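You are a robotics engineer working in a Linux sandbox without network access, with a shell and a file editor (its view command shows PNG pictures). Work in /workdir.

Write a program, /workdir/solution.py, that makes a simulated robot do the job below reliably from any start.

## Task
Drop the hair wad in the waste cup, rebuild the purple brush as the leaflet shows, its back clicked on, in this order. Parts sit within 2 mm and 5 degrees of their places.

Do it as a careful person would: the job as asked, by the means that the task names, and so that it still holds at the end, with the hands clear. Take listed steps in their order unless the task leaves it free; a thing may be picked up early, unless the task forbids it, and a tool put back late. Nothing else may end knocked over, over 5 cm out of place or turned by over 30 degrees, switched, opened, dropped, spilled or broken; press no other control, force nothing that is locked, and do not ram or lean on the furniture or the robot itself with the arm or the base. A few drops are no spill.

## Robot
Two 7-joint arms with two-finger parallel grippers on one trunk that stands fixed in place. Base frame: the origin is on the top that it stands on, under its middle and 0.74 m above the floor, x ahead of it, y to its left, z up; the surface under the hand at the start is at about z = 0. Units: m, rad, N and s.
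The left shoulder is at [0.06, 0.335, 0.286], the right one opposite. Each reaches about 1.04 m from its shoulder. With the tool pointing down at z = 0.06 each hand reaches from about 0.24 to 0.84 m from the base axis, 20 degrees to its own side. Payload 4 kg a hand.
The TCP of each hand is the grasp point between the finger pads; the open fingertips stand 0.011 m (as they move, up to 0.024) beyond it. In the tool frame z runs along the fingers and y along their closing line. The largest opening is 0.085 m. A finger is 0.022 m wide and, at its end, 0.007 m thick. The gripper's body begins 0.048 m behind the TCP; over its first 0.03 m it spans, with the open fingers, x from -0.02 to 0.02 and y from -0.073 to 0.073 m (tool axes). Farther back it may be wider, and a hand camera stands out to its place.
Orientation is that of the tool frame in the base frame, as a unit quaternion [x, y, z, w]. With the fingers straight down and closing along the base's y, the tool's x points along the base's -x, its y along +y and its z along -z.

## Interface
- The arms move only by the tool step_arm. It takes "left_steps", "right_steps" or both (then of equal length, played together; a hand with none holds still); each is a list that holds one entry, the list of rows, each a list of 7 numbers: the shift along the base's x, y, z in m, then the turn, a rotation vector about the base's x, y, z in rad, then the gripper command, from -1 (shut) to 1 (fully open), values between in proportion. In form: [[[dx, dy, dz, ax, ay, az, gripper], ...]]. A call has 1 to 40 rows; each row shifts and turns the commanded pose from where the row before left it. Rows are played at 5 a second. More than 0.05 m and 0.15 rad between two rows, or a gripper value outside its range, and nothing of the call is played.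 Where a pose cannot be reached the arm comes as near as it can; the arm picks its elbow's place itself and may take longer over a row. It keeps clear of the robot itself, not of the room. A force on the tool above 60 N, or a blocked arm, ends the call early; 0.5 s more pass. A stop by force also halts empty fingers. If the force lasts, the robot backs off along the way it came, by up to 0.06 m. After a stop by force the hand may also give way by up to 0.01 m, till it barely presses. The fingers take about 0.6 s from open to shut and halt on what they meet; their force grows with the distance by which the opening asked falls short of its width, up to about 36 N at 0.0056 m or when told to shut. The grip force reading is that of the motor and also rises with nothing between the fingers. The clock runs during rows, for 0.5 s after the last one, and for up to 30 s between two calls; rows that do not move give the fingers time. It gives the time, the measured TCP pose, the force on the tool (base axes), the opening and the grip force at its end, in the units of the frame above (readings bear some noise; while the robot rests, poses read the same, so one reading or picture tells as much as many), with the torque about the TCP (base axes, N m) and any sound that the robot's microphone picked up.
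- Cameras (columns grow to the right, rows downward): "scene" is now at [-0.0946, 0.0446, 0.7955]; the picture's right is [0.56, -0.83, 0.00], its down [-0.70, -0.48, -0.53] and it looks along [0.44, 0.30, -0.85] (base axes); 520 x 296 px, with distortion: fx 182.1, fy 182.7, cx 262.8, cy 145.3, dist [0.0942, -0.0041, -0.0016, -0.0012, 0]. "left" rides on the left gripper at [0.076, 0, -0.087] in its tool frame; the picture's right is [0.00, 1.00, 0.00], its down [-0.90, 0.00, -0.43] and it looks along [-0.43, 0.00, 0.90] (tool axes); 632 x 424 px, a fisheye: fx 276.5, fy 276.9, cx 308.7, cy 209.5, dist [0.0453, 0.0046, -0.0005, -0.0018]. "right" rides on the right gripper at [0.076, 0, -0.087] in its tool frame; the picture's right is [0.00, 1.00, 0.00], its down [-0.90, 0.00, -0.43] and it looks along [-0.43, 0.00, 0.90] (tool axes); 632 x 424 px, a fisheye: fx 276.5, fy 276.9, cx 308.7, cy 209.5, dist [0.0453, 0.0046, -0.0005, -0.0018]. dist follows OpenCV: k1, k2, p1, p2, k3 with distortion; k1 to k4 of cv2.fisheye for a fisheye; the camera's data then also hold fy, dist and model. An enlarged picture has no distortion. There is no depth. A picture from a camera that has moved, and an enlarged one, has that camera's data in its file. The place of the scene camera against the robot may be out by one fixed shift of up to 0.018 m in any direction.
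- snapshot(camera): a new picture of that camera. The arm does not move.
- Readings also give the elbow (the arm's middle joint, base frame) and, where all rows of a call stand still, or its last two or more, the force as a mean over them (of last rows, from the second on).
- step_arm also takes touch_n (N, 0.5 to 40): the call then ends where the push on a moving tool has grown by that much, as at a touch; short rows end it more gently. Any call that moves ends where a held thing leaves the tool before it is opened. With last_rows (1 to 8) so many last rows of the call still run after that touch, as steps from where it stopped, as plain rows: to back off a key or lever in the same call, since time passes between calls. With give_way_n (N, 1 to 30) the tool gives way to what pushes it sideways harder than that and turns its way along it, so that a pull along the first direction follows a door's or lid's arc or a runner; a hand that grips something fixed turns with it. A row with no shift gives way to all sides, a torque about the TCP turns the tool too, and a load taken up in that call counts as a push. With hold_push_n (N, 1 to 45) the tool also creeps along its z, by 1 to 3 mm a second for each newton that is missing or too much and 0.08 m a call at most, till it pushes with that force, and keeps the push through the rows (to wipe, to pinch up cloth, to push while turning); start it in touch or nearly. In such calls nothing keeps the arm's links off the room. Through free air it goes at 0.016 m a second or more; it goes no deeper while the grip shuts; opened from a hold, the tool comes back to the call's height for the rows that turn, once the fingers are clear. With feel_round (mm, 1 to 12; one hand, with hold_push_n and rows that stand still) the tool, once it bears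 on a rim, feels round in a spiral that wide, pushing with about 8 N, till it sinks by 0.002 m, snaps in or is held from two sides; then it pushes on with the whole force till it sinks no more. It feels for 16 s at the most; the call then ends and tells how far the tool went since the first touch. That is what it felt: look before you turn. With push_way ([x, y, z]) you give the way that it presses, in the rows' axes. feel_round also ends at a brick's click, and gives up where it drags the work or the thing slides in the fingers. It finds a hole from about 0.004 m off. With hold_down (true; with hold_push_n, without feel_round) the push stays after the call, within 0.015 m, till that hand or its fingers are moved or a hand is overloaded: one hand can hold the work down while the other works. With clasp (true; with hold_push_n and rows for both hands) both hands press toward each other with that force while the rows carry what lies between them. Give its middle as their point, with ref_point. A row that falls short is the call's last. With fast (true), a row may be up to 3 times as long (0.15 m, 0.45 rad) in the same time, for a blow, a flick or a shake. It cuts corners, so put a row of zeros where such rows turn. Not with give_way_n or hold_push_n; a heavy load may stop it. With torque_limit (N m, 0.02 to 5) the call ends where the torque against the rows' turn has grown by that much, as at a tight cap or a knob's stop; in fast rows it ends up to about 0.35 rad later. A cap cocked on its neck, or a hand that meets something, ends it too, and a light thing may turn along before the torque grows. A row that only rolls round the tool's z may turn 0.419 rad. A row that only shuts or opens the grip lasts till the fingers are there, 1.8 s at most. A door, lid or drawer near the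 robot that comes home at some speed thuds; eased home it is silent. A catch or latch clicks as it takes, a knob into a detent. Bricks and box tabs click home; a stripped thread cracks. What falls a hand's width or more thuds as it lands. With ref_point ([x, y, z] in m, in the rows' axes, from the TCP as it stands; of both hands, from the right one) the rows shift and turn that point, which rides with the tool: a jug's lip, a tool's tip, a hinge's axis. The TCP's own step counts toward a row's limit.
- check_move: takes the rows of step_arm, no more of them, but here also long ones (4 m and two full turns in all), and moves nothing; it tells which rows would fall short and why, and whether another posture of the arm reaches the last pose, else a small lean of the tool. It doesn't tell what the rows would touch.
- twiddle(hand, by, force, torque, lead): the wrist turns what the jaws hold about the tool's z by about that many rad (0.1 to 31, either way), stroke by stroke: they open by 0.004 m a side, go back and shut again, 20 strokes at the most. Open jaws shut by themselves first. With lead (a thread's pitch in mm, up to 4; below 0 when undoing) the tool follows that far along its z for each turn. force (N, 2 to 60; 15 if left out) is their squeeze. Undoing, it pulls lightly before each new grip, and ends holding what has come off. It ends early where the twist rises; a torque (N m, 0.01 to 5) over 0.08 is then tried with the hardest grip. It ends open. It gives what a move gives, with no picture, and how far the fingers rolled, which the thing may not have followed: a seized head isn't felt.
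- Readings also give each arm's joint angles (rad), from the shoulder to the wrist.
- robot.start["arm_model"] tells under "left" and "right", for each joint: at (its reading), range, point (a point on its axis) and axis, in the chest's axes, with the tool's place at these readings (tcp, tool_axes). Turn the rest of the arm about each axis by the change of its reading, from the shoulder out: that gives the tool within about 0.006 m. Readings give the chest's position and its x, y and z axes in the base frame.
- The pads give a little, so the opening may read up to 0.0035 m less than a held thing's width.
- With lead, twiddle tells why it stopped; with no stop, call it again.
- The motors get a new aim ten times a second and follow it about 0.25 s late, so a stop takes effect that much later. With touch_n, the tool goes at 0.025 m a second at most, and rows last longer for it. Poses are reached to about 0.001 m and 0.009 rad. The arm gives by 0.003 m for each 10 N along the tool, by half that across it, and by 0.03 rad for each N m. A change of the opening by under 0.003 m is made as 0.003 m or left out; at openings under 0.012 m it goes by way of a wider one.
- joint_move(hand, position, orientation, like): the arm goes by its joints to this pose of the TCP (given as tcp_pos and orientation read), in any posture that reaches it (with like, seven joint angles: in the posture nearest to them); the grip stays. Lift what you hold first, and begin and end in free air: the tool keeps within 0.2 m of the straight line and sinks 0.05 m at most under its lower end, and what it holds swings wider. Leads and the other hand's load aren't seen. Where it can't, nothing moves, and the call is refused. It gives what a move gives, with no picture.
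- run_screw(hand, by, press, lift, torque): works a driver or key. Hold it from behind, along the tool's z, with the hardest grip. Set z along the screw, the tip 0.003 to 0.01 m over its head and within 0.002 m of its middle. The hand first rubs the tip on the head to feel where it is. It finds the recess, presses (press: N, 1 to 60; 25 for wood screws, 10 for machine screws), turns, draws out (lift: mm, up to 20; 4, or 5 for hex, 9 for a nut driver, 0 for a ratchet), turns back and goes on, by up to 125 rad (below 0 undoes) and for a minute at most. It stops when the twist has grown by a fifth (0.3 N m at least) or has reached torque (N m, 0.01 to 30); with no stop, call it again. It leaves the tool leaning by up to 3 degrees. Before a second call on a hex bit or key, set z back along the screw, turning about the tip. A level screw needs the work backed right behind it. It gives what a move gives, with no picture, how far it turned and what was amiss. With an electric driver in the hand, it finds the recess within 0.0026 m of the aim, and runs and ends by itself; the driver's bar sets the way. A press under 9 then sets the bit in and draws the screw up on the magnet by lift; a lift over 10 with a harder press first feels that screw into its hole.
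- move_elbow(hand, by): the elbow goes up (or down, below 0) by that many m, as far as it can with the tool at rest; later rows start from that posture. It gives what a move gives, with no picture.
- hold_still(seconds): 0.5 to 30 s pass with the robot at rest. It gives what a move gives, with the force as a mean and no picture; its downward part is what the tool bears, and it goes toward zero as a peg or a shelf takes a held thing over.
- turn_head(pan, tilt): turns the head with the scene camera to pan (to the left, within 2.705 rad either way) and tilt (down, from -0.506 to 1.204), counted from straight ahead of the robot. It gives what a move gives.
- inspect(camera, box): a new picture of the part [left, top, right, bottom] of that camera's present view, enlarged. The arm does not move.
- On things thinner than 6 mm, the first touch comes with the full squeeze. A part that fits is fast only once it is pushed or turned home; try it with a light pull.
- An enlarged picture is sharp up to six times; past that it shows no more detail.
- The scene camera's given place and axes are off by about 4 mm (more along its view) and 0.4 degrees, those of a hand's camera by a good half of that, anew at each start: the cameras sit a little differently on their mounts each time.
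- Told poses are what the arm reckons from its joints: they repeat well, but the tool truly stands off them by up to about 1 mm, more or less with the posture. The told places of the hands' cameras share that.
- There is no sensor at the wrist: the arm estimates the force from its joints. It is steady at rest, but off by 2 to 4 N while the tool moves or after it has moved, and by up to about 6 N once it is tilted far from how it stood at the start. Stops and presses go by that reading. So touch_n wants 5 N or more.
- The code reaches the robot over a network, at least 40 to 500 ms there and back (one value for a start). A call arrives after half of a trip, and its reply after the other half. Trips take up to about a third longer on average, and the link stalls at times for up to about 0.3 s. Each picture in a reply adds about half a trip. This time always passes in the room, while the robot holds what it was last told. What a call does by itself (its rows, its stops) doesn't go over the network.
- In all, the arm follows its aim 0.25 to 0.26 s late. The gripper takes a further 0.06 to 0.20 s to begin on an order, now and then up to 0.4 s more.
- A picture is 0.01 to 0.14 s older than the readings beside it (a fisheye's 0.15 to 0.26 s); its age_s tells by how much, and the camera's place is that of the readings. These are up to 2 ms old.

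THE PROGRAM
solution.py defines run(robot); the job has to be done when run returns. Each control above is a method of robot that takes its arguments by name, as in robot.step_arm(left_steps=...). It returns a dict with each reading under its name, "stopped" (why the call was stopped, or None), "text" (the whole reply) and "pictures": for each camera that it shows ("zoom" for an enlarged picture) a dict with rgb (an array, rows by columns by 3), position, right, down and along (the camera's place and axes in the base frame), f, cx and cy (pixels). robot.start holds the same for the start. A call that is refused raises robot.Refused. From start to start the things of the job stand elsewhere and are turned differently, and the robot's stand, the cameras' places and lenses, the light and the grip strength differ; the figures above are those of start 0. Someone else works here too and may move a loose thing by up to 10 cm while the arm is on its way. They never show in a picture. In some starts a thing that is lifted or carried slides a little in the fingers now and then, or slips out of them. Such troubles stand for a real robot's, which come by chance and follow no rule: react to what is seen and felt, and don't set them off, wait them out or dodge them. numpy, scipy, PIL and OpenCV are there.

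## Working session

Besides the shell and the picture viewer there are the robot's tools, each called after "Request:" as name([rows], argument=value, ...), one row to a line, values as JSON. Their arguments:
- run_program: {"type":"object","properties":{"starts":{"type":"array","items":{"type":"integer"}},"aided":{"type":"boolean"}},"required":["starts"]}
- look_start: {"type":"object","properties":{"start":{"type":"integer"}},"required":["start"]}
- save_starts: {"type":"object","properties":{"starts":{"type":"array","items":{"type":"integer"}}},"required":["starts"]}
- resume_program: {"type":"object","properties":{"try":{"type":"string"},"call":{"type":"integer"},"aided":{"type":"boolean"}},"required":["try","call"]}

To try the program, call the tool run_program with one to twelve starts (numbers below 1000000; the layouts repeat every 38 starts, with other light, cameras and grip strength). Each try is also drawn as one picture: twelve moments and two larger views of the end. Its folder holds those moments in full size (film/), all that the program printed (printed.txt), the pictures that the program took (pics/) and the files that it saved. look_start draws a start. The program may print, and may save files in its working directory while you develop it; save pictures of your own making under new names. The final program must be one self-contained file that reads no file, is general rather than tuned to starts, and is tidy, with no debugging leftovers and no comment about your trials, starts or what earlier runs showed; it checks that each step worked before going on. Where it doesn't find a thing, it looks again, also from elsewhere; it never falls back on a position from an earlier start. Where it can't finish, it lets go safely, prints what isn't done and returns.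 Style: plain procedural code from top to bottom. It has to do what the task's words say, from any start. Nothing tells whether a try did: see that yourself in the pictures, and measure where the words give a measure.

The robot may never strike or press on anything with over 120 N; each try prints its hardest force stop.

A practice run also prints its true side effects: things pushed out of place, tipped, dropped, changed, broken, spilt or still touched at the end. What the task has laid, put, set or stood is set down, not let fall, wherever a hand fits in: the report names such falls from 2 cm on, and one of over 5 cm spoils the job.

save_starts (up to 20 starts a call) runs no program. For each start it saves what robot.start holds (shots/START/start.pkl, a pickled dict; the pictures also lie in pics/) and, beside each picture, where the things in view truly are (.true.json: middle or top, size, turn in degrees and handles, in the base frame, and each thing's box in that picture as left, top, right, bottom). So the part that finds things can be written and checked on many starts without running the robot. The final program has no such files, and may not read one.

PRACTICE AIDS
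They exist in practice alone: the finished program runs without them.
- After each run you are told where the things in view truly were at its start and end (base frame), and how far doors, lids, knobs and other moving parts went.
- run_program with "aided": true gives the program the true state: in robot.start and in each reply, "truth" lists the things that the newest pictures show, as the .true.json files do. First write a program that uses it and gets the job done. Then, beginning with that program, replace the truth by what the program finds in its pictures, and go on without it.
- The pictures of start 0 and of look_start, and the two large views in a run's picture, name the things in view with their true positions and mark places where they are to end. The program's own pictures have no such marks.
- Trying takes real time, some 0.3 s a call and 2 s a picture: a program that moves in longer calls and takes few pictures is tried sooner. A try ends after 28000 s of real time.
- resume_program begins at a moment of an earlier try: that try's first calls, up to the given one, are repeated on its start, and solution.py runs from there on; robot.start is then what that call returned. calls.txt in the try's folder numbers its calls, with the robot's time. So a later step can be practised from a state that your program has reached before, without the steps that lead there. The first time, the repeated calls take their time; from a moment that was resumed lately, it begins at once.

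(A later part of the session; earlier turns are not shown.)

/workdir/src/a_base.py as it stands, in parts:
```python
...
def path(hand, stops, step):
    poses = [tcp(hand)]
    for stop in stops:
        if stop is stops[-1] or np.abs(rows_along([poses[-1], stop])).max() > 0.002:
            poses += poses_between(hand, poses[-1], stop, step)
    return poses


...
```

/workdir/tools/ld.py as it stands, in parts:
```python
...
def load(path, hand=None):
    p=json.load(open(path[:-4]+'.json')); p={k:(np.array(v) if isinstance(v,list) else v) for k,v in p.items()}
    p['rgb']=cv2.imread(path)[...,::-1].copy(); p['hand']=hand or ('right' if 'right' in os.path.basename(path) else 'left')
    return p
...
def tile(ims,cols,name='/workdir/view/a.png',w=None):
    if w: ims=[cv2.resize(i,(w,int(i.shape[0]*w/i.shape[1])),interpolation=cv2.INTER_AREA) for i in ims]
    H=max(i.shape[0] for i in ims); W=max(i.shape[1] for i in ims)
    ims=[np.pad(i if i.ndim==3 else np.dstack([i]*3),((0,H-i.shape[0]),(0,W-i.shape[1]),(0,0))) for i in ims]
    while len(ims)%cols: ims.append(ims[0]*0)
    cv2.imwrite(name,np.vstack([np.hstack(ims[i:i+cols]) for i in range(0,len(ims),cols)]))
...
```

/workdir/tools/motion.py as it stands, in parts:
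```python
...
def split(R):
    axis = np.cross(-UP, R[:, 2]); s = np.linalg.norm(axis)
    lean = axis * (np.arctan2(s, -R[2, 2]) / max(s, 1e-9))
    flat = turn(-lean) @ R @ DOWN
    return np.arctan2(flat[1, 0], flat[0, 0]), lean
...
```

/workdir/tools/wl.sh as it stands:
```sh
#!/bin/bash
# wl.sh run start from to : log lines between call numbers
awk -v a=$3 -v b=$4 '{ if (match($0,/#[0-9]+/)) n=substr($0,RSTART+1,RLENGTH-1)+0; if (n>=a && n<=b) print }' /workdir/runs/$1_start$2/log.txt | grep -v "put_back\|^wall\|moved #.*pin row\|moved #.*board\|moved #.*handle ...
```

Request:
run_program(starts=[39,42,48,54,56,60,63,73,59,65], aided=true)

```text
start 39: the program ran to its end; ended at 596 s after 374 calls; force stops 0; side effects: none; picture: runs/041_start39/film.png
truly, at the start (base frame, m): hair wad middle [0.413, 0.543, 0.051], turned 0.0 degrees; waste cup top [0.38, 0.673, 0.016], turned -90.0 degrees; red brush cushion middle [0.243, 0.199, 0.02], turned -89.0 degrees; pin row middle [0.402, 0.455, 0.027], turned 0.0 degrees; pin row middle [0.402, 0.413, 0.027], turned 0.0 degrees; pin row middle [0.402, 0.371, 0.027], turned 0.0 degrees; pin row middle [0.402, 0.329, 0.027], turned 0.0 degrees; pin row middle [0.402, 0.287, 0.027], turned 0.0 degrees; pin row middle [0.402, 0.245, 0.027], turned 0.0 degrees; pin row middle [0.402, 0.203, 0.027], turned 0.0 degrees; pin row middle [0.402, 0.161, 0.027], turned 0.0 degrees; pin row middle [0.402, 0.119, 0.027], turned 0.0 degrees; pin row middle [0.402, 0.077, 0.027], turned 0.0 degrees; purple brush back middle [0.251, 0.055, 0.019], turned -120.0 degrees; hairbrush middle [0.34, 0.543, 0.029], turned 0.0 degrees; waste cup middle [0.38, 0.673, 0.042], turned -90.0 degrees
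truly, at the end (base frame, m): hair wad middle [0.379, 0.672, 0.027], turned -1.0 degrees; red brush cushion middle [0.295, 0.42, 0.04], turned 90.0 degrees; pin row middle [0.276, 0.419, 0.032], turned 90.0 degrees; pin row middle [0.28, 0.419, 0.032], turned 90.0 degrees; pin row middle [0.285, 0.42, 0.032], turned 90.0 degrees; pin row middle [0.289, 0.419, 0.032], turned 90.0 degrees; pin row middle [0.293, 0.42, 0.032], turned 90.0 degrees; pin row middle [0.297, 0.419, 0.032], turned 90.0 degrees; pin row middle [0.302, 0.419, 0.032], turned 90.0 degrees; pin row middle [0.306, 0.42, 0.032], turned 90.0 degrees; pin row middle [0.31, 0.419, 0.032], turned 90.0 degrees; pin row middle [0.315, 0.42, 0.032], turned 90.0 degrees; purple brush back middle [0.295, 0.42, 0.047], turned 90.0 degrees; waste cup middle [0.38, 0.673, 0.042], turned -90.0 degrees; hairbrush middle [0.341, 0.543, 0.029], turned 0.0 degrees; yellow t-shirt middle [0.203, -0.185, 0.035], its own corners (two of the hem, then the upper outer ends) [[0.123, -0.179, 0.002], [0.202, -0.159, 0.001], [0.221, -0.283, 0.001], [0.143, -0.112, 0.003]], the middle of its top edge [0.296, -0.237, 0.002], 18% lying open
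Done.

start 42: the program ran to its end; ended at 828 s after 525 calls; force stops 0; side effects: none; picture: runs/041_start42/film.png
truly, at the start (base frame, m): hair wad middle [0.373, 0.615, 0.051], turned 0.0 degrees; waste cup top [0.33, 0.723, 0.016], turned -90.0 degrees; red brush cushion middle [0.178, 0.258, 0.02], turned 28.0 degrees; pin row middle [0.352, 0.505, 0.027], turned 0.0 degrees; pin row middle [0.352, 0.463, 0.027], turned 0.0 degrees; pin row middle [0.352, 0.421, 0.027], turned 0.0 degrees; pin row middle [0.352, 0.379, 0.027], turned 0.0 degrees; pin row middle [0.352, 0.337, 0.027], turned 0.0 degrees; pin row middle [0.352, 0.295, 0.027], turned 0.0 degrees; pin row middle [0.352, 0.253, 0.027], turned 0.0 degrees; pin row middle [0.352, 0.211, 0.027], turned 0.0 degrees; pin row middle [0.352, 0.169, 0.027], turned 0.0 degrees; pin row middle [0.352, 0.127, 0.027], turned 0.0 degrees; purple brush back middle [0.153, 0.129, 0.015], turned 159.0 degrees; hairbrush middle [0.3, 0.615, 0.029], turned 0.0 degrees; yellow t-shirt middle [0.153, -0.135, 0.035], its own corners (two of the hem, then the upper outer ends) [[0.073, -0.129, 0.002], [0.152, -0.109, 0.001], [0.171, -0.233, 0.001], [0.093, -0.062, 0.003]], the middle of its top edge [0.246, -0.187, 0.002], 18% lying open
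truly, at the end (base frame, m): red brush cushion middle [0.245, 0.471, 0.04], turned 90.0 degrees; pin row middle [0.226, 0.47, 0.032], turned 90.0 degrees; pin row middle [0.23, 0.471, 0.032], turned 90.0 degrees; pin row middle [0.234, 0.471, 0.032], turned 90.0 degrees; pin row middle [0.239, 0.471, 0.032], turned 90.0 degrees; pin row middle [0.243, 0.47, 0.032], turned 90.0 degrees; pin row middle [0.247, 0.471, 0.032], turned 90.0 degrees; pin row middle [0.252, 0.471, 0.032], turned 90.0 degrees; pin row middle [0.256, 0.471, 0.032], turned 90.0 degrees; pin row middle [0.26, 0.47, 0.032], turned 90.0 degrees; purple brush back middle [0.245, 0.47, 0.047], turned -90.0 degrees; hairbrush middle [0.299, 0.615, 0.029], turned 0.0 degrees; brush board middle [0.3, 0.425, 0.023], turned -90.0 degrees; brush leaflet middle [0.583, 0.478, 0.133], turned -89.0 degrees; purple brush handle middle [0.245, 0.406, 0.043], turned -90.0 degrees; yellow t-shirt middle [0.153, -0.135, 0.035], its own corners (two of the hem, then the upper outer ends) [[0.073, -0.129, 0.002], [0.152, -0.109, 0.001], [0.171, -0.233, 0.001], [0.093, -0.062, 0.003]], the middle of its top edge [0.246, -0.187, 0.002], 18% lying open
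fit_row: the row slipped out
Done.

start 48: the program ran to its end; ended at 823 s after 411 calls; force stops 0; side effects: none; picture: runs/041_start48/film.png
truly, at the start (base frame, m): hair wad middle [0.423, 0.615, 0.051], turned 0.0 degrees; waste cup top [0.38, 0.723, 0.016], turned -90.0 degrees; red brush cushion middle [0.224, 0.217, 0.018], turned 100.0 degrees; pin row middle [0.402, 0.505, 0.027], turned 0.0 degrees; pin row middle [0.402, 0.463, 0.027], turned 0.0 degrees; pin row middle [0.402, 0.421, 0.027], turned 0.0 degrees; pin row middle [0.402, 0.379, 0.027], turned 0.0 degrees; pin row middle [0.402, 0.337, 0.027], turned 0.0 degrees; pin row middle [0.402, 0.295, 0.027], turned 0.0 degrees; pin row middle [0.402, 0.253, 0.027], turned 0.0 degrees; pin row middle [0.402, 0.211, 0.027], turned 0.0 degrees; pin row middle [0.402, 0.169, 0.027], turned 0.0 degrees; pin row middle [0.402, 0.127, 0.027], turned 0.0 degrees; purple brush back middle [0.255, 0.1, 0.019], turned 140.0 degrees; hairbrush middle [0.35, 0.615, 0.029], turned 0.0 degrees; waste cup middle [0.38, 0.723, 0.042], turned -90.0 degrees
truly, at the end (base frame, m): hair wad middle [0.38, 0.723, 0.027], turned 1.0 degrees; waste cup top [0.38, 0.723, 0.016], turned -90.0 degrees; red brush cushion middle [0.295, 0.47, 0.04], turned 90.0 degrees; pin row middle [0.275, 0.47, 0.032], turned 90.0 degrees; pin row middle [0.28, 0.47, 0.032], turned 90.0 degrees; pin row middle [0.284, 0.47, 0.032], turned 90.0 degrees; pin row middle [0.289, 0.47, 0.032], turned 90.0 degrees; pin row middle [0.292, 0.47, 0.032], turned 90.0 degrees; pin row middle [0.297, 0.47, 0.032], turned 90.0 degrees; pin row middle [0.301, 0.47, 0.032], turned 90.0 degrees; pin row middle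 [0.306, 0.47, 0.032], turned 90.0 degrees; pin row middle [0.31, 0.47, 0.032], turned 90.0 degrees; pin row middle [0.314, 0.47, 0.032], turned 90.0 degrees; purple brush back middle [0.295, 0.47, 0.047], turned -90.0 degrees; hairbrush middle [0.35, 0.615, 0.029], turned -1.0 degrees; waste cup middle [0.38, 0.723, 0.042], turned -90.0 degrees
Done.

start 54: the program ran to its end; ended at 664 s after 409 calls; force stops 0; side effects: none; picture: runs/041_start54/film.png
truly, at the start (base frame, m): hair wad middle [0.373, 0.615, 0.051], turned 0.0 degrees; waste cup top [0.33, 0.723, 0.016], turned -90.0 degrees; red brush cushion middle [0.309, 0.076, 0.02], turned -14.0 degrees; pin row middle [0.352, 0.505, 0.027], turned 0.0 degrees; pin row middle [0.352, 0.463, 0.027], turned 0.0 degrees; pin row middle [0.352, 0.421, 0.027], turned 0.0 degrees; pin row middle [0.352, 0.379, 0.027], turned 0.0 degrees; pin row middle [0.352, 0.337, 0.027], turned 0.0 degrees; pin row middle [0.352, 0.295, 0.027], turned 0.0 degrees; pin row middle [0.352, 0.253, 0.027], turned 0.0 degrees; pin row middle [0.352, 0.211, 0.027], turned 0.0 degrees; pin row middle [0.352, 0.169, 0.027], turned 0.0 degrees; pin row middle [0.352, 0.127, 0.027], turned 0.0 degrees; purple brush back middle [0.184, 0.074, 0.015], turned -118.0 degrees; purple brush handle middle [0.245, 0.405, 0.043], turned -90.0 degrees; brush board middle [0.3, 0.425, 0.023], turned -90.0 degrees
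truly, at the end (base frame, m): red brush cushion middle [0.245, 0.47, 0.04], turned 90.0 degrees; pin row middle [0.226, 0.47, 0.032], turned 90.0 degrees; pin row middle [0.23, 0.47, 0.032], turned 90.0 degrees; pin row middle [0.234, 0.47, 0.032], turned 90.0 degrees; pin row middle [0.238, 0.471, 0.032], turned 90.0 degrees; pin row middle [0.243, 0.47, 0.032], turned 90.0 degrees; pin row middle [0.247, 0.47, 0.032], turned 90.0 degrees; pin row middle [0.252, 0.47, 0.032], turned 90.0 degrees; pin row middle [0.256, 0.47, 0.032], turned 90.0 degrees; purple brush back middle [0.245, 0.47, 0.047], turned 90.0 degrees; hairbrush middle [0.3, 0.615, 0.029], turned 0.0 degrees; waste cup middle [0.33, 0.723, 0.042], turned -90.0 degrees; brush board middle [0.3, 0.425, 0.023], turned -90.0 degrees; purple brush handle middle [0.245, 0.406, 0.043], turned -90.0 degrees; brush leaflet middle [0.591, 0.437, 0.133], turned -88.0 degrees; yellow t-shirt middle [0.153, -0.135, 0.035], its own corners (two of the hem, then the upper outer ends) [[0.073, -0.129, 0.002], [0.152, -0.109, 0.001], [0.171, -0.233, 0.001], [0.093, -0.062, 0.003]], the middle of its top edge [0.246, -0.187, 0.002], 18% lying open
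Done.

start 56: the program ran to its end; ended at 735 s after 437 calls; force stops 0; side effects: none; picture: runs/041_start56/film.png
truly, at the start (base frame, m): hair wad middle [0.423, 0.665, 0.051], turned 0.0 degrees; waste cup top [0.38, 0.773, 0.016], turned -90.0 degrees; red brush cushion middle [0.353, 0.08, 0.01], turned -86.0 degrees; pin row middle [0.402, 0.555, 0.027], turned 0.0 degrees; pin row middle [0.402, 0.513, 0.027], turned 0.0 degrees; pin row middle [0.402, 0.471, 0.027], turned 0.0 degrees; pin row middle [0.402, 0.429, 0.027], turned 0.0 degrees; pin row middle [0.402, 0.387, 0.027], turned 0.0 degrees; pin row middle [0.402, 0.345, 0.027], turned 0.0 degrees; pin row middle [0.402, 0.303, 0.027], turned 0.0 degrees; pin row middle [0.402, 0.261, 0.027], turned 0.0 degrees; pin row middle [0.402, 0.219, 0.027], turned 0.0 degrees; pin row middle [0.402, 0.177, 0.027], turned 0.0 degrees; purple brush back middle [0.29, 0.221, 0.019], turned -136.0 degrees; purple brush handle middle [0.295, 0.455, 0.043], turned -90.0 degrees; brush board middle [0.35, 0.475, 0.023], turned -90.0 degrees
truly, at the end (base frame, m): hair wad middle [0.379, 0.774, 0.027], turned 1.0 degrees; red brush cushion middle [0.295, 0.52, 0.04], turned -90.0 degrees; pin row middle [0.276, 0.52, 0.032], turned 90.0 degrees; pin row middle [0.28, 0.52, 0.032], turned 90.0 degrees; pin row middle [0.284, 0.52, 0.032], turned 90.0 degrees; pin row middle [0.289, 0.52, 0.032], turned 90.0 degrees; pin row middle [0.293, 0.52, 0.032], turned 90.0 degrees; pin row middle [0.297, 0.52, 0.032], turned 90.0 degrees; pin row middle [0.302, 0.52, 0.032], turned 90.0 degrees; pin row middle [0.306, 0.52, 0.032], turned 90.0 degrees; pin row middle [0.31, 0.52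, 0.032], turned 90.0 degrees; pin row middle [0.315, 0.521, 0.032], turned 90.0 degrees; purple brush back middle [0.295, 0.52, 0.047], turned -90.0 degrees; hairbrush middle [0.35, 0.665, 0.029], turned 0.0 degrees; purple brush handle middle [0.295, 0.456, 0.043], turned -90.0 degrees; brush board middle [0.35, 0.475, 0.023], turned -90.0 degrees
bin_wad: stopped in row 26 (left hand): the held thing left the tool; the commanded pose is now the measured one
Done.

start 60: the program ran to its end; ended at 721 s after 410 calls; force stops 0; side effects: none; picture: runs/041_start60/film.png
truly, at the start (base frame, m): hair wad middle [0.446, 0.564, 0.051], turned 11.0 degrees; waste cup top [0.38, 0.673, 0.016], turned -90.0 degrees; red brush cushion middle [0.302, 0.148, 0.02], turned -103.0 degrees; pin row middle [0.402, 0.455, 0.027], turned 0.0 degrees; pin row middle [0.402, 0.413, 0.027], turned 0.0 degrees; pin row middle [0.402, 0.371, 0.027], turned 0.0 degrees; pin row middle [0.402, 0.329, 0.027], turned 0.0 degrees; pin row middle [0.402, 0.287, 0.027], turned 0.0 degrees; pin row middle [0.402, 0.245, 0.027], turned 0.0 degrees; pin row middle [0.402, 0.203, 0.027], turned 0.0 degrees; pin row middle [0.402, 0.161, 0.027], turned 0.0 degrees; pin row middle [0.402, 0.119, 0.027], turned 0.0 degrees; pin row middle [0.402, 0.077, 0.027], turned 0.0 degrees; purple brush back middle [0.233, 0.029, 0.015], turned -18.0 degrees; purple brush handle middle [0.295, 0.355, 0.043], turned -90.0 degrees; brush board middle [0.35, 0.375, 0.023], turned -90.0 degrees
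truly, at the end (base frame, m): hair wad middle [0.381, 0.67, 0.027], turned 1.0 degrees; red brush cushion middle [0.296, 0.42, 0.04], turned 89.0 degrees; pin row middle [0.276, 0.421, 0.032], turned 89.0 degrees; pin row middle [0.28, 0.421, 0.032], turned 90.0 degrees; pin row middle [0.285, 0.421, 0.032], turned 89.0 degrees; pin row middle [0.289, 0.421, 0.032], turned 90.0 degrees; pin row middle [0.293, 0.42, 0.032], turned 90.0 degrees; pin row middle [0.298, 0.42, 0.032], turned 89.0 degrees; pin row middle [0.302, 0.42, 0.032], turned 90.0 degrees; pin row middle [0.306, 0.42, 0.032], turned 89.0 degrees; pin row middle [0.31, 0.42, 0.032], turned 89.0 degrees; pin row middle [0.315, 0.42, 0.032], turned 89.0 degrees; purple brush back middle [0.295, 0.42, 0.047], turned 89.0 degrees; waste cup middle [0.38, 0.673, 0.042], turned -90.0 degrees; hairbrush middle [0.375, 0.549, 0.029], turned 11.0 degrees; yellow t-shirt middle [0.203, -0.185, 0.035], its own corners (two of the hem, then the upper outer ends) [[0.123, -0.179, 0.002], [0.202, -0.159, 0.001], [0.221, -0.283, 0.001], [0.143, -0.112, 0.003]], the middle of its top edge [0.296, -0.237, 0.002], 18% lying open
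Done.

start 63: the program ran to its end; ended at 1030 s after 572 calls; force stops 0; side effects: none; picture: runs/041_start63/film.png
truly, at the start (base frame, m): hair wad middle [0.291, 0.578, 0.051], turned 178.0 degrees; waste cup top [0.33, 0.723, 0.016], turned -90.0 degrees; red brush cushion middle [0.164, 0.223, 0.017], turned 23.0 degrees; pin row middle [0.352, 0.505, 0.027], turned 0.0 degrees; pin row middle [0.352, 0.463, 0.027], turned 0.0 degrees; pin row middle [0.352, 0.421, 0.027], turned 0.0 degrees; pin row middle [0.352, 0.379, 0.027], turned 0.0 degrees; pin row middle [0.352, 0.337, 0.027], turned 0.0 degrees; pin row middle [0.352, 0.295, 0.027], turned 0.0 degrees; pin row middle [0.352, 0.253, 0.027], turned 0.0 degrees; pin row middle [0.352, 0.211, 0.027], turned 0.0 degrees; pin row middle [0.352, 0.169, 0.027], turned 0.0 degrees; pin row middle [0.352, 0.127, 0.027], turned 0.0 degrees; purple brush back middle [0.202, 0.126, 0.019], turned -175.0 degrees; hairbrush middle [0.364, 0.576, 0.029], turned 178.0 degrees; purple brush handle middle [0.245, 0.405, 0.043], turned -90.0 degrees
truly, at the end (base frame, m): red brush cushion middle [0.245, 0.471, 0.04], turned -90.0 degrees; pin row middle [0.226, 0.47, 0.032], turned 90.0 degrees; pin row middle [0.23, 0.471, 0.032], turned 90.0 degrees; pin row middle [0.235, 0.471, 0.032], turned 90.0 degrees; pin row middle [0.239, 0.471, 0.032], turned 90.0 degrees; pin row middle [0.243, 0.471, 0.032], turned 90.0 degrees; pin row middle [0.248, 0.471, 0.032], turned 90.0 degrees; pin row middle [0.252, 0.47, 0.032], turned 90.0 degrees; pin row middle [0.256, 0.471, 0.032], turned 90.0 degrees; pin row middle [0.26, 0.471, 0.032], turned 90.0 degrees; purple brush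 back middle [0.245, 0.471, 0.047], turned -90.0 degrees; hairbrush middle [0.363, 0.577, 0.029], turned 178.0 degrees; brush board middle [0.3, 0.425, 0.023], turned -90.0 degrees; purple brush handle middle [0.245, 0.406, 0.043], turned -90.0 degrees; yellow t-shirt middle [0.153, -0.135, 0.035], its own corners (two of the hem, then the upper outer ends) [[0.073, -0.129, 0.002], [0.152, -0.109, 0.001], [0.171, -0.233, 0.001], [0.093, -0.062, 0.003]], the middle of its top edge [0.246, -0.187, 0.002], 18% lying open; brush leaflet middle [0.587, 0.379, 0.133], turned -90.0 degrees
fit_row: the row slipped out
fit_row: the row slipped out
fit_row: the right hand missed its grip
Done.

start 73: the program ran to its end; ended at 691 s after 419 calls; force stops 0; side effects: none; picture: runs/041_start73/film.png
truly, at the start (base frame, m): hair wad middle [0.423, 0.665, 0.051], turned 0.0 degrees; waste cup top [0.38, 0.773, 0.016], turned -90.0 degrees; red brush cushion middle [0.381, 0.085, 0.014], turned 71.0 degrees; pin row middle [0.402, 0.555, 0.027], turned 0.0 degrees; pin row middle [0.402, 0.513, 0.027], turned 0.0 degrees; pin row middle [0.402, 0.471, 0.027], turned 0.0 degrees; pin row middle [0.402, 0.429, 0.027], turned 0.0 degrees; pin row middle [0.402, 0.387, 0.027], turned 0.0 degrees; pin row middle [0.402, 0.345, 0.027], turned 0.0 degrees; pin row middle [0.402, 0.303, 0.027], turned 0.0 degrees; pin row middle [0.402, 0.261, 0.027], turned 0.0 degrees; pin row middle [0.402, 0.219, 0.027], turned 0.0 degrees; pin row middle [0.402, 0.177, 0.027], turned 0.0 degrees; purple brush back middle [0.261, 0.186, 0.019], turned 167.0 degrees; hairbrush middle [0.35, 0.665, 0.029], turned 0.0 degrees; waste cup middle [0.38, 0.773, 0.042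], turned -90.0 degrees
truly, at the end (base frame, m): red brush cushion middle [0.295, 0.52, 0.04], turned -90.0 degrees; pin row middle [0.275, 0.52, 0.032], turned 90.0 degrees; pin row middle [0.28, 0.52, 0.032], turned 90.0 degrees; pin row middle [0.284, 0.52, 0.032], turned 90.0 degrees; pin row middle [0.288, 0.52, 0.032], turned 90.0 degrees; pin row middle [0.292, 0.52, 0.032], turned 90.0 degrees; pin row middle [0.297, 0.52, 0.032], turned 90.0 degrees; pin row middle [0.301, 0.52, 0.032], turned 90.0 degrees; pin row middle [0.305, 0.519, 0.032], turned 90.0 degrees; pin row middle [0.31, 0.52, 0.032], turned 90.0 degrees; pin row middle [0.314, 0.52, 0.032], turned 90.0 degrees; purple brush back middle [0.295, 0.52, 0.047], turned -90.0 degrees; hairbrush middle [0.35, 0.667, 0.029], turned 0.0 degrees; purple brush handle middle [0.295, 0.455, 0.043], turned -90.0 degrees; brush board middle [0.35, 0.475, 0.023], turned -90.0 degrees; brush leaflet middle [0.593, 0.478, 0.133], turned -88.0 degrees
Done.

start 59: the program ran to its end; ended at 711 s after 435 calls; force stops 0; side effects: none; picture: runs/041_start59/film.png
truly, at the start (base frame, m): hair wad middle [0.423, 0.665, 0.051], turned 0.0 degrees; waste cup top [0.38, 0.773, 0.016], turned -90.0 degrees; red brush cushion middle [0.269, 0.309, 0.02], turned -28.0 degrees; pin row middle [0.402, 0.555, 0.027], turned 0.0 degrees; pin row middle [0.402, 0.513, 0.027], turned 0.0 degrees; pin row middle [0.402, 0.471, 0.027], turned 0.0 degrees; pin row middle [0.402, 0.429, 0.027], turned 0.0 degrees; pin row middle [0.402, 0.387, 0.027], turned 0.0 degrees; pin row middle [0.402, 0.345, 0.027], turned 0.0 degrees; pin row middle [0.402, 0.303, 0.027], turned 0.0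 degrees; pin row middle [0.402, 0.261, 0.027], turned 0.0 degrees; pin row middle [0.402, 0.219, 0.027], turned 0.0 degrees; pin row middle [0.402, 0.177, 0.027], turned 0.0 degrees; purple brush back middle [0.238, 0.153, 0.017], turned 89.0 degrees; hairbrush middle [0.35, 0.665, 0.029], turned 0.0 degrees; purple brush handle middle [0.295, 0.455, 0.043], turned -90.0 degrees
truly, at the end (base frame, m): red brush cushion middle [0.295, 0.52, 0.04], turned 90.0 degrees; pin row middle [0.276, 0.52, 0.032], turned 90.0 degrees; pin row middle [0.28, 0.52, 0.032], turned 91.0 degrees; pin row middle [0.284, 0.52, 0.032], turned 90.0 degrees; pin row middle [0.288, 0.52, 0.032], turned 90.0 degrees; pin row middle [0.293, 0.521, 0.032], turned 90.0 degrees; pin row middle [0.297, 0.521, 0.032], turned 90.0 degrees; pin row middle [0.301, 0.52, 0.032], turned 90.0 degrees; pin row middle [0.305, 0.521, 0.032], turned 90.0 degrees; pin row middle [0.31, 0.52, 0.032], turned 90.0 degrees; purple brush back middle [0.295, 0.52, 0.047], turned -90.0 degrees; hairbrush middle [0.351, 0.665, 0.029], turned 0.0 degrees; purple brush handle middle [0.295, 0.456, 0.043], turned -90.0 degrees; brush board middle [0.35, 0.475, 0.023], turned -90.0 degrees; brush leaflet middle [0.619, 0.45, 0.133], turned -85.0 degrees; yellow t-shirt middle [0.203, -0.085, 0.035], its own corners (two of the hem, then the upper outer ends) [[0.123, -0.079, 0.002], [0.202, -0.059, 0.001], [0.221, -0.183, 0.001], [0.143, -0.012, 0.003]], the middle of its top edge [0.296, -0.137, 0.002], 18% lying open
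Done.

start 65: the program ran to its end; ended at 896 s after 441 calls; force stops 0; side effects: none; picture: runs/041_start65/film.png
truly, at the start (base frame, m): hair wad middle [0.423, 0.515, 0.051], turned 0.0 degrees; waste cup top [0.38, 0.623, 0.016], turned -90.0 degrees; red brush cushion middle [0.223, 0.155, 0.018], turned 160.0 degrees; pin row middle [0.402, 0.405, 0.027], turned 0.0 degrees; pin row middle [0.402, 0.363, 0.027], turned 0.0 degrees; pin row middle [0.402, 0.321, 0.027], turned 0.0 degrees; pin row middle [0.402, 0.279, 0.027], turned 0.0 degrees; pin row middle [0.402, 0.237, 0.027], turned 0.0 degrees; pin row middle [0.402, 0.195, 0.027], turned 0.0 degrees; pin row middle [0.402, 0.153, 0.027], turned 0.0 degrees; pin row middle [0.402, 0.111, 0.027], turned 0.0 degrees; pin row middle [0.402, 0.069, 0.027], turned 0.0 degrees; pin row middle [0.402, 0.027, 0.027], turned 0.0 degrees; purple brush back middle [0.221, -0.027, 0.013], turned 144.0 degrees; hairbrush middle [0.35, 0.515, 0.029], turned 0.0 degrees; purple brush handle middle [0.295, 0.305, 0.043], turned -90.0 degrees
truly, at the end (base frame, m): hair wad middle [0.38, 0.626, 0.027], turned 1.0 degrees; red brush cushion middle [0.295, 0.371, 0.04], turned -90.0 degrees; pin row middle [0.275, 0.371, 0.032], turned 90.0 degrees; pin row middle [0.28, 0.371, 0.032], turned 90.0 degrees; pin row middle [0.284, 0.371, 0.032], turned 90.0 degrees; pin row middle [0.288, 0.371, 0.032], turned 90.0 degrees; pin row middle [0.293, 0.371, 0.032], turned 90.0 degrees; pin row middle [0.297, 0.371, 0.032], turned 90.0 degrees; pin row middle [0.301, 0.371, 0.032], turned 90.0 degrees; pin row middle [0.306, 0.371, 0.032], turned 90.0 degrees; pin row middle [0.31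, 0.371, 0.032], turned 90.0 degrees; pin row middle [0.314, 0.371, 0.032], turned 90.0 degrees; purple brush back middle [0.295, 0.37, 0.047], turned 90.0 degrees; waste cup middle [0.38, 0.623, 0.042], turned -90.0 degrees; hairbrush middle [0.349, 0.517, 0.029], turned 1.0 degrees; yellow t-shirt middle [0.203, -0.235, 0.035], its own corners (two of the hem, then the upper outer ends) [[0.123, -0.229, 0.002], [0.202, -0.209, 0.001], [0.221, -0.333, 0.001], [0.143, -0.162, 0.003]], the middle of its top edge [0.296, -0.287, 0.002], 18% lying open
Done.
```

```bash
cd /workdir; for s in 39 42 48 54 56 60 63 73 59 65; do echo "== $s: $(grep -h heard runs/041_start$s/log.txt | sed 's/ *heard//' | cut -c1-60 | paste -sd' ')"; grep -h "moved" runs/041_start$s/log.txt | grep -v "cushion\|brush back\|hairbrush\|hair wad" | cut -c1-150; grep -h "wad_in_cup" runs/041_start$s/log.txt | tail -1 | cut -c1-120; grep -h "SETBACK\| stop " runs/041_start$s/log.txt | cut -c1-160; done; ls runs/041_start39 | grep -v '^p[0-9]'
```

```text
== 39:   #58 pop   #372 snap
#76 t139 wad_in_cup True T[([379, 672, 27], -1.0, 2)]
== 42:   #58 pop   #523 snap
#77 t131 wad_in_cup True T[([331, 726, 27], -9.0, 3)]
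  #377 stop stopped in row 12 (left hand): the held thing left the tool; [0.3582, 0.3947, 0.1056] 0.0 0.2488
#377 SETBACK in fit_row the row slipped out 
== 48:   #58 pop   #409 snap
#76 t166 wad_in_cup True T[([380, 723, 27], 1.0, 3)]
== 54:   #58 pop   #407 snap
#77 t144 wad_in_cup True T[([330, 720, 27], 1.0, 2)]
== 56:   #60 pop   #66 thud   #435 snap
#132 t248 wad_in_cup True T[([379, 774, 27], 1.0, 2)]
  #66 stop stopped in row 26 (left hand): the held thing left the tool; [0.3152, 0.7724, 0.1994] 0.0239 0.2505
  #67 stop stopped in row 1 (left hand): the held thing left the tool;  [0.3153, 0.7723, 0.2065] 0.0 0.2505
#67 SETBACK in bin_wad stopped in row 26 (left hand): the held thing left the tool; the commanded pose is now the measured one 
== 60:   #58 pop   #408 snap
#76 t147 wad_in_cup True T[([381, 670, 27], 1.0, 2)]
== 63:   #58 pop   #570 snap
#76 t149 wad_in_cup True T[([331, 726, 27], 0.0, 2)]
  #363 stop stopped in row 5 (left hand): the held thing left the tool;  [0.3577, 0.1561, 0.1055] 0.0 0.2488
#363 SETBACK in fit_row the row slipped out 
  #398 stop stopped in row 15 (left hand): the held thing left the tool; [0.2977, 0.4712, 0.1058] 0.0 0.2488
#398 SETBACK in fit_row the row slipped out 
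#460 SETBACK in close_on the right hand missed its grip [(456, 0.2547, 0.0853, 0.0434, 0.0853, False), (457, 0.2548, 0.0853, 0.0119, 0.0853, True), (458, 0.2549
#460 SETBACK in hand_over the right hand missed its grip 
#460 SETBACK in fit_row the right hand missed its grip 
== 73:   #60 pop   #417 snap
#78 t146 wad_in_cup True T[([380, 771, 27], 3.0, 3)]
== 59:   #60 pop   #433 snap
#78 t140 wad_in_cup True T[([380, 769, 27], 2.0, 2)]
== 65:   #57 pop   #439 snap
#77 t168 wad_in_cup True T[([380, 626, 27], 1.0, 2)]
calls.txt
film
film.png
log.txt
pics
printed.txt
solution.py
state.pkl
```

View /workdir/runs/041_start63/film.png

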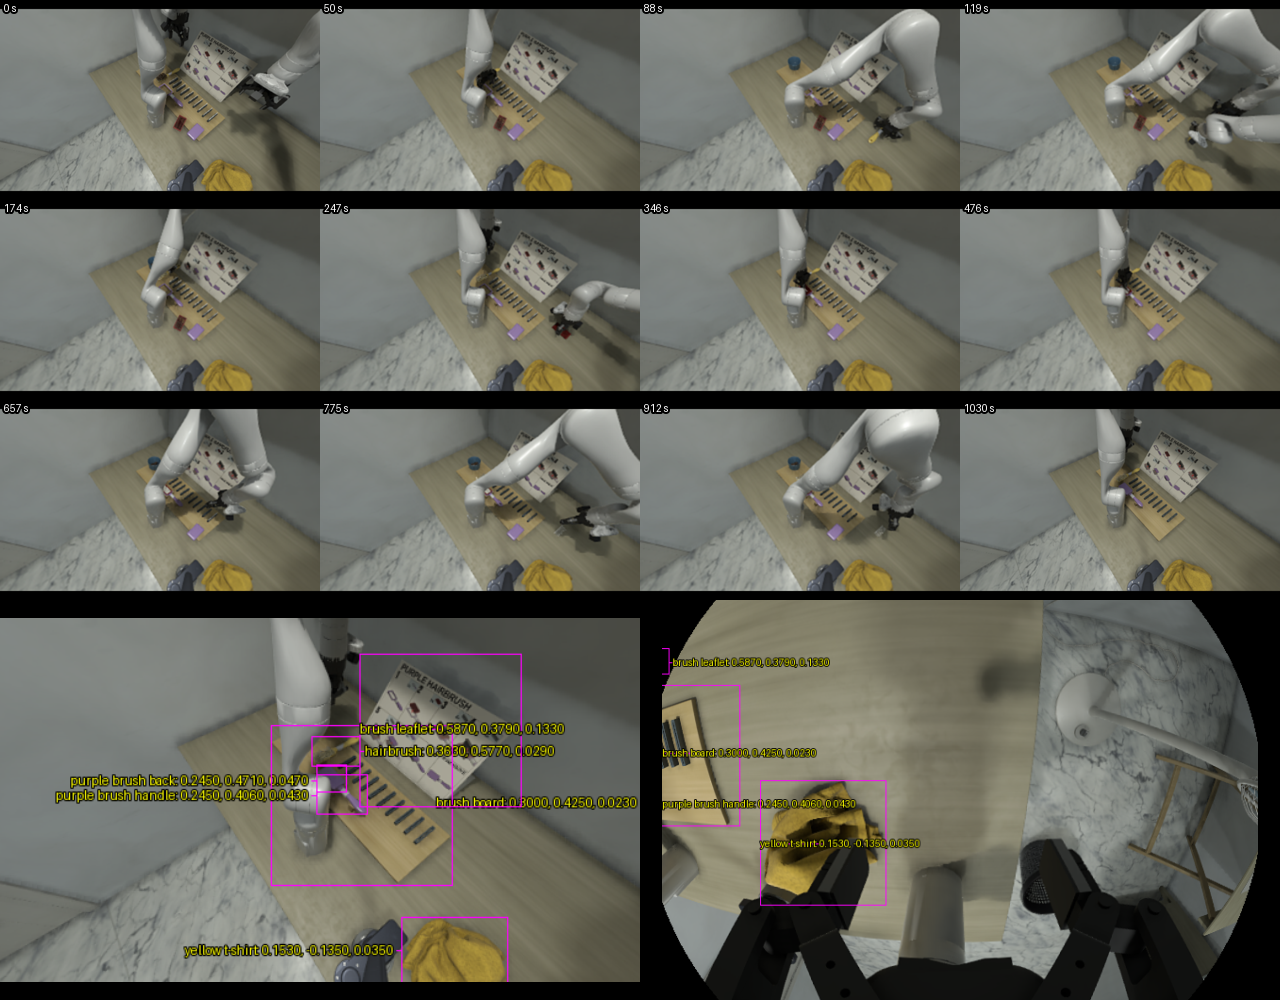

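```bash
cd /workdir; ls runs | head -30 | paste -sd' '; ls runs/00[1-5]_start0/ runs/00[1-5]_start0/pics | head -80 | paste -sd' '; cat start0/pics/*.true.json 2>/dev/null | head -c 600; python3 - <<'E'
import json,glob
f=sorted(glob.glob('shots/0/pics/*.true.json'))
for x in f[:1]:
    d=json.load(open(x))
    for t in (d if isinstance(d,list) else d.get('things',d)):
        print(json.dumps(t)[:330])
E
```

```text
002_start1 004_start0 005_start0 006_start0 007_start0 008_start0 009_start0 010_start0 011_start1 011_start21 012_start0 013_start0 014_start0 015_start0 016_start0 017_start0 018_start1 019_start1 019_start10 019_start2 019_start27 020_start1 020_start2 020_start27 021_start2 022_start10 022_start16 022_start2 022_start21 022_start22
runs/004_start0/: calls.txt cush.pkl cush.png cushz.pkl cushz.png film film.png frame.pkl frame.png framez.pkl framez.png leaf.pkl leaf.png leafz.pkl leafz.png pics printed.txt rows.pkl rows.png rowsz.pkl rowsz.png solution.py  runs/004_start0/pics: 000_left.json 000_left.png 000_right.json 000_right.png 000_scene.json 000_scene.png 002_left.json 002_left.png 003_zoom.json 003_zoom.png 005_left.json 005_left.png 006_zoom.json 006_zoom.png 009_left.json 009_left.png 010_zoom.json 010_zoom.png 012_left.json 012_left.png 013_zoom.json 013_zoom.png  runs/005_start0/: back1.pkl back1.png calls.txt cush2.pkl cush2.png cush3.pkl cush3.png cush4.pkl cush4.png film film.png frame2.pkl frame2.png leaf1.pkl leaf1.png leaf2.pkl leaf2.png leaf3.pkl leaf3.png pics printed.txt rowside.pkl rowside.png solution.py  runs/005_start0/pics: 000_left.json 000_left.png 000_right.json 000_right.png 000_scene.json
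{"name": "hair wad", "centre": [0.373, 0.615, 0.051], "size": [0.083, 0.049, 0.021], "yaw": 0.0, "tilt": 0, "foot_top_z": [0.04, 0.061], "box": [365, 113, 409, 176]}
{"name": "waste cup", "top": [0.33, 0.723, 0.016], "size": [0.065, 0.065], "yaw": -90.0}
{"name": "red brush cushion", "centre": [0.198, 0.26, 0.02], "size": [0.091, 0.052, 0.016], "yaw": 165.0, "tilt": 0, "foot_top_z": [0.012, 0.028], "box": [119, 0, 169, 76]}
{"name": "pin row", "centre": [0.352, 0.505, 0.027], "size": [0.082, 0.004, 0.031], "yaw": 0.0, "tilt": 0, "foot_top_z": [0.012, 0.043], "box": [307, 101, 310, 159]}
{"name": "pin row", "centre": [0.352, 0.463, 0.027], "size": [0.082, 0.004, 0.031], "yaw": 0.0, "tilt": 0, "foot_top_z": [0.012, 0.043], "box": [276, 101, 283, 159]}
{"name": "pin row", "centre": [0.352, 0.421, 0.027], "size": [0.082, 0.004, 0.031], "yaw": 0.0, "tilt": 0, "foot_top_z": [0.012, 0.043], "box": [244, 102, 255, 160]}
{"name": "pin row", "centre": [0.352, 0.379, 0.027], "size": [0.082, 0.004, 0.031], "yaw": 0.0, "tilt": 0, "foot_top_z": [0.012, 0.043], "box": [214, 103, 229, 161]}
{"name": "pin row", "centre": [0.352, 0.337, 0.027], "size": [0.082, 0.004, 0.031], "yaw": 0.0, "tilt": 0, "foot_top_z": [0.012, 0.043], "box": [185, 105, 204, 162]}
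{"name": "pin row", "centre": [0.352, 0.295, 0.027], "size": [0.082, 0.004, 0.031], "yaw": 0.0, "tilt": 0, "foot_top_z": [0.012, 0.043], "box": [160, 107, 180, 163]}
{"name": "pin row", "centre": [0.352, 0.253, 0.027], "size": [0.082, 0.004, 0.031], "yaw": 0.0, "tilt": 0, "foot_top_z": [0.012, 0.043], "box": [135, 110, 159, 165]}
{"name": "pin row", "centre": [0.352, 0.211, 0.027], "size": [0.082, 0.004, 0.031], "yaw": 0.0, "tilt": 0, "foot_top_z": [0.012, 0.043], "box": [114, 112, 138, 166]}
{"name": "pin row", "centre": [0.352, 0.169, 0.027], "size": [0.082, 0.004, 0.031], "yaw": 0.0, "tilt": 0, "foot_top_z": [0.012, 0.043], "box": [95, 116, 119, 168]}
{"name": "pin row", "centre": [0.352, 0.127, 0.027], "size": [0.082, 0.004, 0.031], "yaw": 0.0, "tilt": 0, "foot_top_z": [0.012, 0.043], "box": [76, 119, 102, 170]}
{"name": "purple brush back", "centre": [0.211, 0.145, 0.019], "size": [0.098, 0.058, 0.014], "yaw": -118.0, "tilt": 0, "foot_top_z": [0.012, 0.026], "box": [61, 22, 126, 97]}
{"name": "hairbrush", "centre": [0.3, 0.615, 0.029], "size": [0.224, 0.056, 0.033], "yaw": 0.0, "tilt": 0, "foot_top_z": [0.012, 0.045], "box": [356, 14, 409, 172]}
{"name": "brush leaflet", "centre": [0.578, 0.422, 0.133], "size": [0.42, 0.193, 0.265], "yaw": -91.0, "tilt": 0, "foot_top_z": [0.0, 0.265], "box": [109, 202, 420, 397]}
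```

```bash
cd /workdir; python3 - <<'E'
import sys; sys.path.insert(0,'tools')
from ld import *
ims=[cv2.imread(f'runs/005_start0/{n}.png') for n in 'leaf1 leaf2 leaf3 cush2 cush3 back1'.split()]
print([i.shape for i in ims]); tile(ims,3,w=520)
E
```

```text
[(632, 632, 3), (632, 632, 3), (632, 632, 3), (632, 632, 3), (632, 632, 3), (632, 632, 3)]
```

View /workdir/view/a.png

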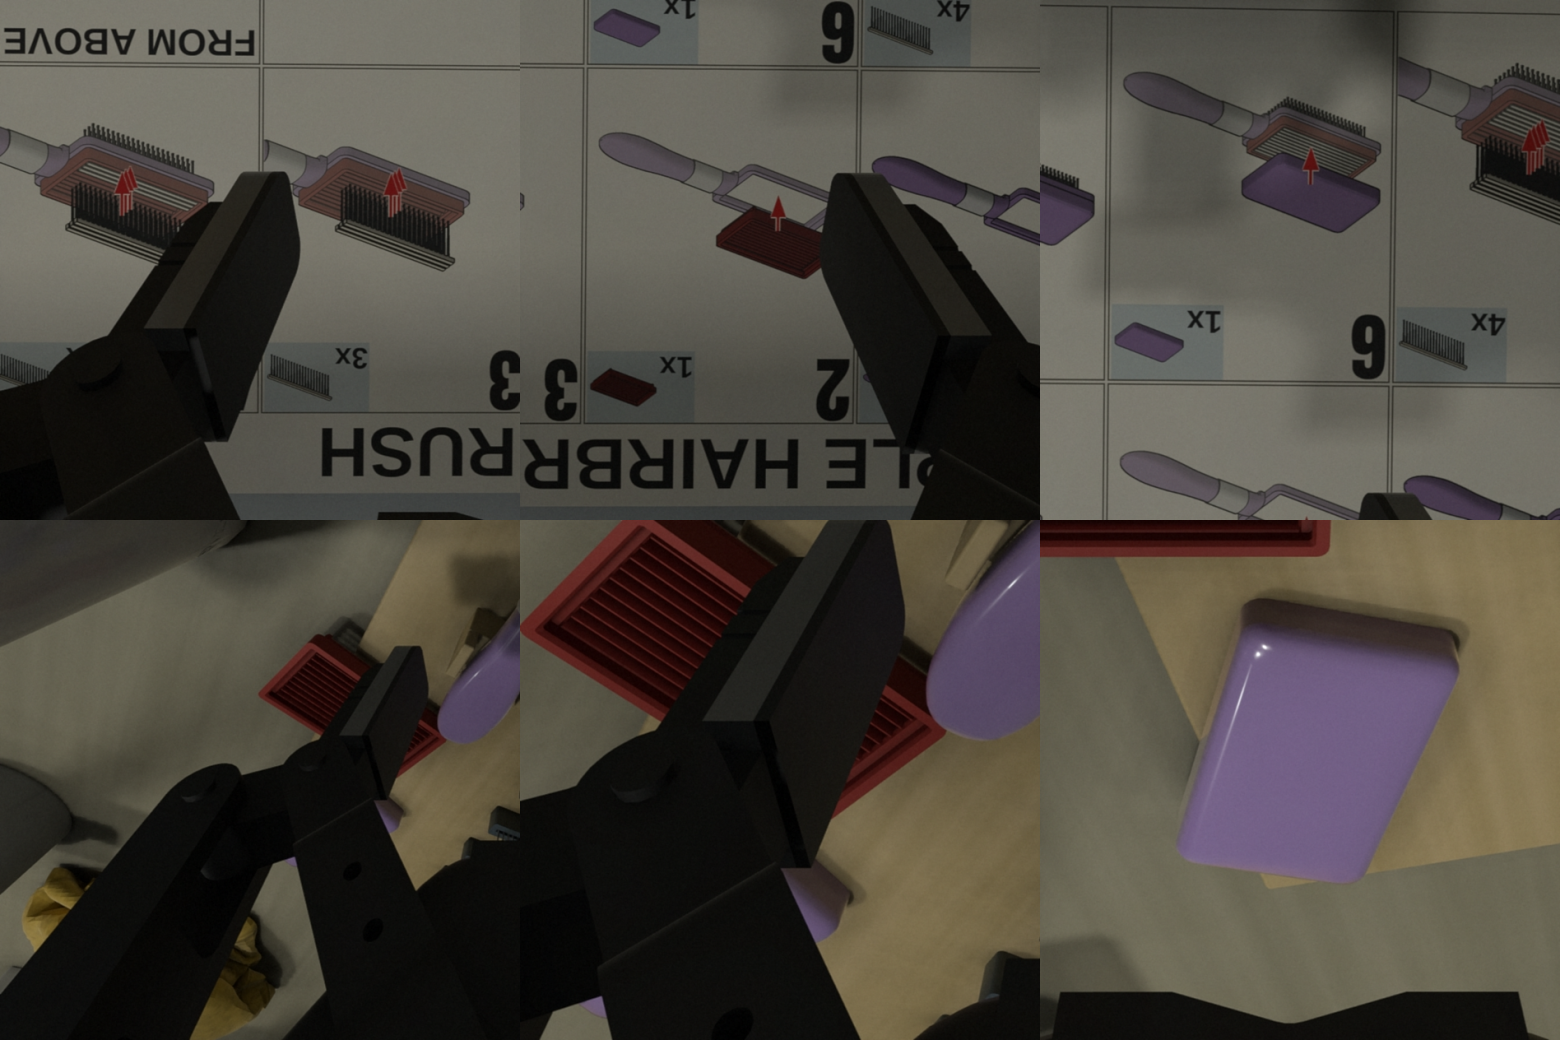

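```bash
cd /workdir; tools/build.sh g_main.py; cat tools/names.py | head -30; wc solution.py; awk 'length>120{print FILENAME":"FNR": "length}' src/[a-g]*_*.py; python3 -m pyflakes solution.py 2>&1 | head; tools/wl.sh 041 63 396 500 | grep -v '!!' | cut -c1-200
```

```text
import builtins,symtable
src=open('/workdir/solution.py').read(); top=symtable.symtable(src,'s','exec'); g={s.get_name() for s in top.get_symbols() if s.is_assigned() or s.is_imported() or s.is_namespace()}|set(dir(builtins))|{'SPY'}
def walk(t):
    for s in t.get_symbols():
        if s.is_global() and s.get_name() not in g: print('undefined',t.get_name(),s.get_name())
    for c in t.get_children(): walk(c)
walk(top)
 1597  9903 77055 solution.py
src/b2_comb.py:39: 124
src/b2_comb.py:64: 125
src/b2_comb.py:65: 127
src/b_see.py:69: 123
src/b_see.py:77: 126
src/b_see.py:318: 121
src/c_plan.py:97: 125
src/c_plan.py:199: 131
src/c_plan.py:243: 121
src/c_plan.py:244: 128
src/c_plan.py:270: 131
src/c_plan.py:290: 124
src/c_plan.py:338: 126
src/c_plan.py:344: 141
src/c_plan.py:348: 132
src/c_plan.py:381: 121
src/d_wad.py:7: 122
src/d_wad.py:65: 137
src/d_wad.py:107: 127
src/e_parts.py:46: 126
src/f_rows.py:28: 122
src/f_rows.py:63: 122
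python3.13: No module named pyflakes
#397 t695 close_on left [358.0 128.0 61.8] y0.3 t168.2 w0.0036 cost 0.0 q[ 0.5  0.6 -0.1]
  #398 stop stopped in row 15 (left hand): the held thing left the tool; [0.2977, 0.4712, 0.1058] 0.0 0.2488
#398 SETBACK in fit_row the row slipped out 
#403 t706 fit cushion [245.3 471.0 40.1] y90.5 t0.0 share 0.89 guess [244.9 470.9 40.0] y90.1 t0.0 T[([245, 471, 40], -90.0, 0)]
#403 t706 follow_board None
#407 t710 count_rows 1111111110 [([352, 457, 26], -4.0, 83)]
#410 t716 free_spot [ 0.426 -0.029  0.   ]
#423 t737 loose_row [352. 458.  27.] x[-1.    0.07  0.  ] z[0.07 0.99 0.14] near [0.3  0.47] T[([352, 457, 26], -4.0, 83)]
#424 t737 best_grasp row of 312: ('left', 1.9, '[353.1 471.8 34.3] y86.1 t179.9', 0.08)
#428 t751 close_on left [354.2 473.1 37.8] y86.0 t179.7 w0.0819 cost 1.9 q[-0.3  0.6  0.3]
#435 t766 set_down left [426.7 -13.4 15.1] y90.0 t180.0
#448 t789 loose_row [427. -28.   2.] x[-1.    0.   -0.01] z[0.   1.   0.04] near [ 0.43 -0.01] T[([427, -28, 1], 0.0, 88)]
#460 SETBACK in close_on the right hand missed its grip [(456, 0.2547, 0.0853, 0.0434, 0.0853, False), (457, 0.2548, 0.0853, 0.0119, 0.0853, True), (458, 0.2549, 0.0853, 0.0247, 0.0, False)]
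#460 SETBACK in hand_over the right hand missed its grip 
#460 SETBACK in fit_row the right hand missed its grip 
#464 t826 fit cushion [245.0 471.1 40.1] y90.5 t0.0 share 0.88 guess [244.9 470.9 40.0] y90.1 t0.0 T[([245, 471, 40], -90.0, 0)]
#464 t826 follow_board None
#468 t831 count_rows 1111111110 [([333, -62, 1], 0.0, 88)]
#472 t840 free_spot [ 0.426 -0.029  0.   ]
#486 t864 loose_row [333. -61.   2.] x[ 1.   -0.01  0.  ] z[0.01 1.   0.05] near [ 0.43 -0.02] T[([333, -62, 1], 0.0, 88)]
#487 t864 best_grasp row of 312: ('left', 2.4, '[333.4 -47.5 8.1] y-90.4 t180.0', 0.08)
#491 t882 close_on left [333.8 -47.6 13.0] y-90.3 t179.9 w0.0819 cost 2.4 q[ 0.8  0.8 -0.2]
#498 t895 set_down left [426.1 -14.8 13.7] y-90.0 t180.0
```

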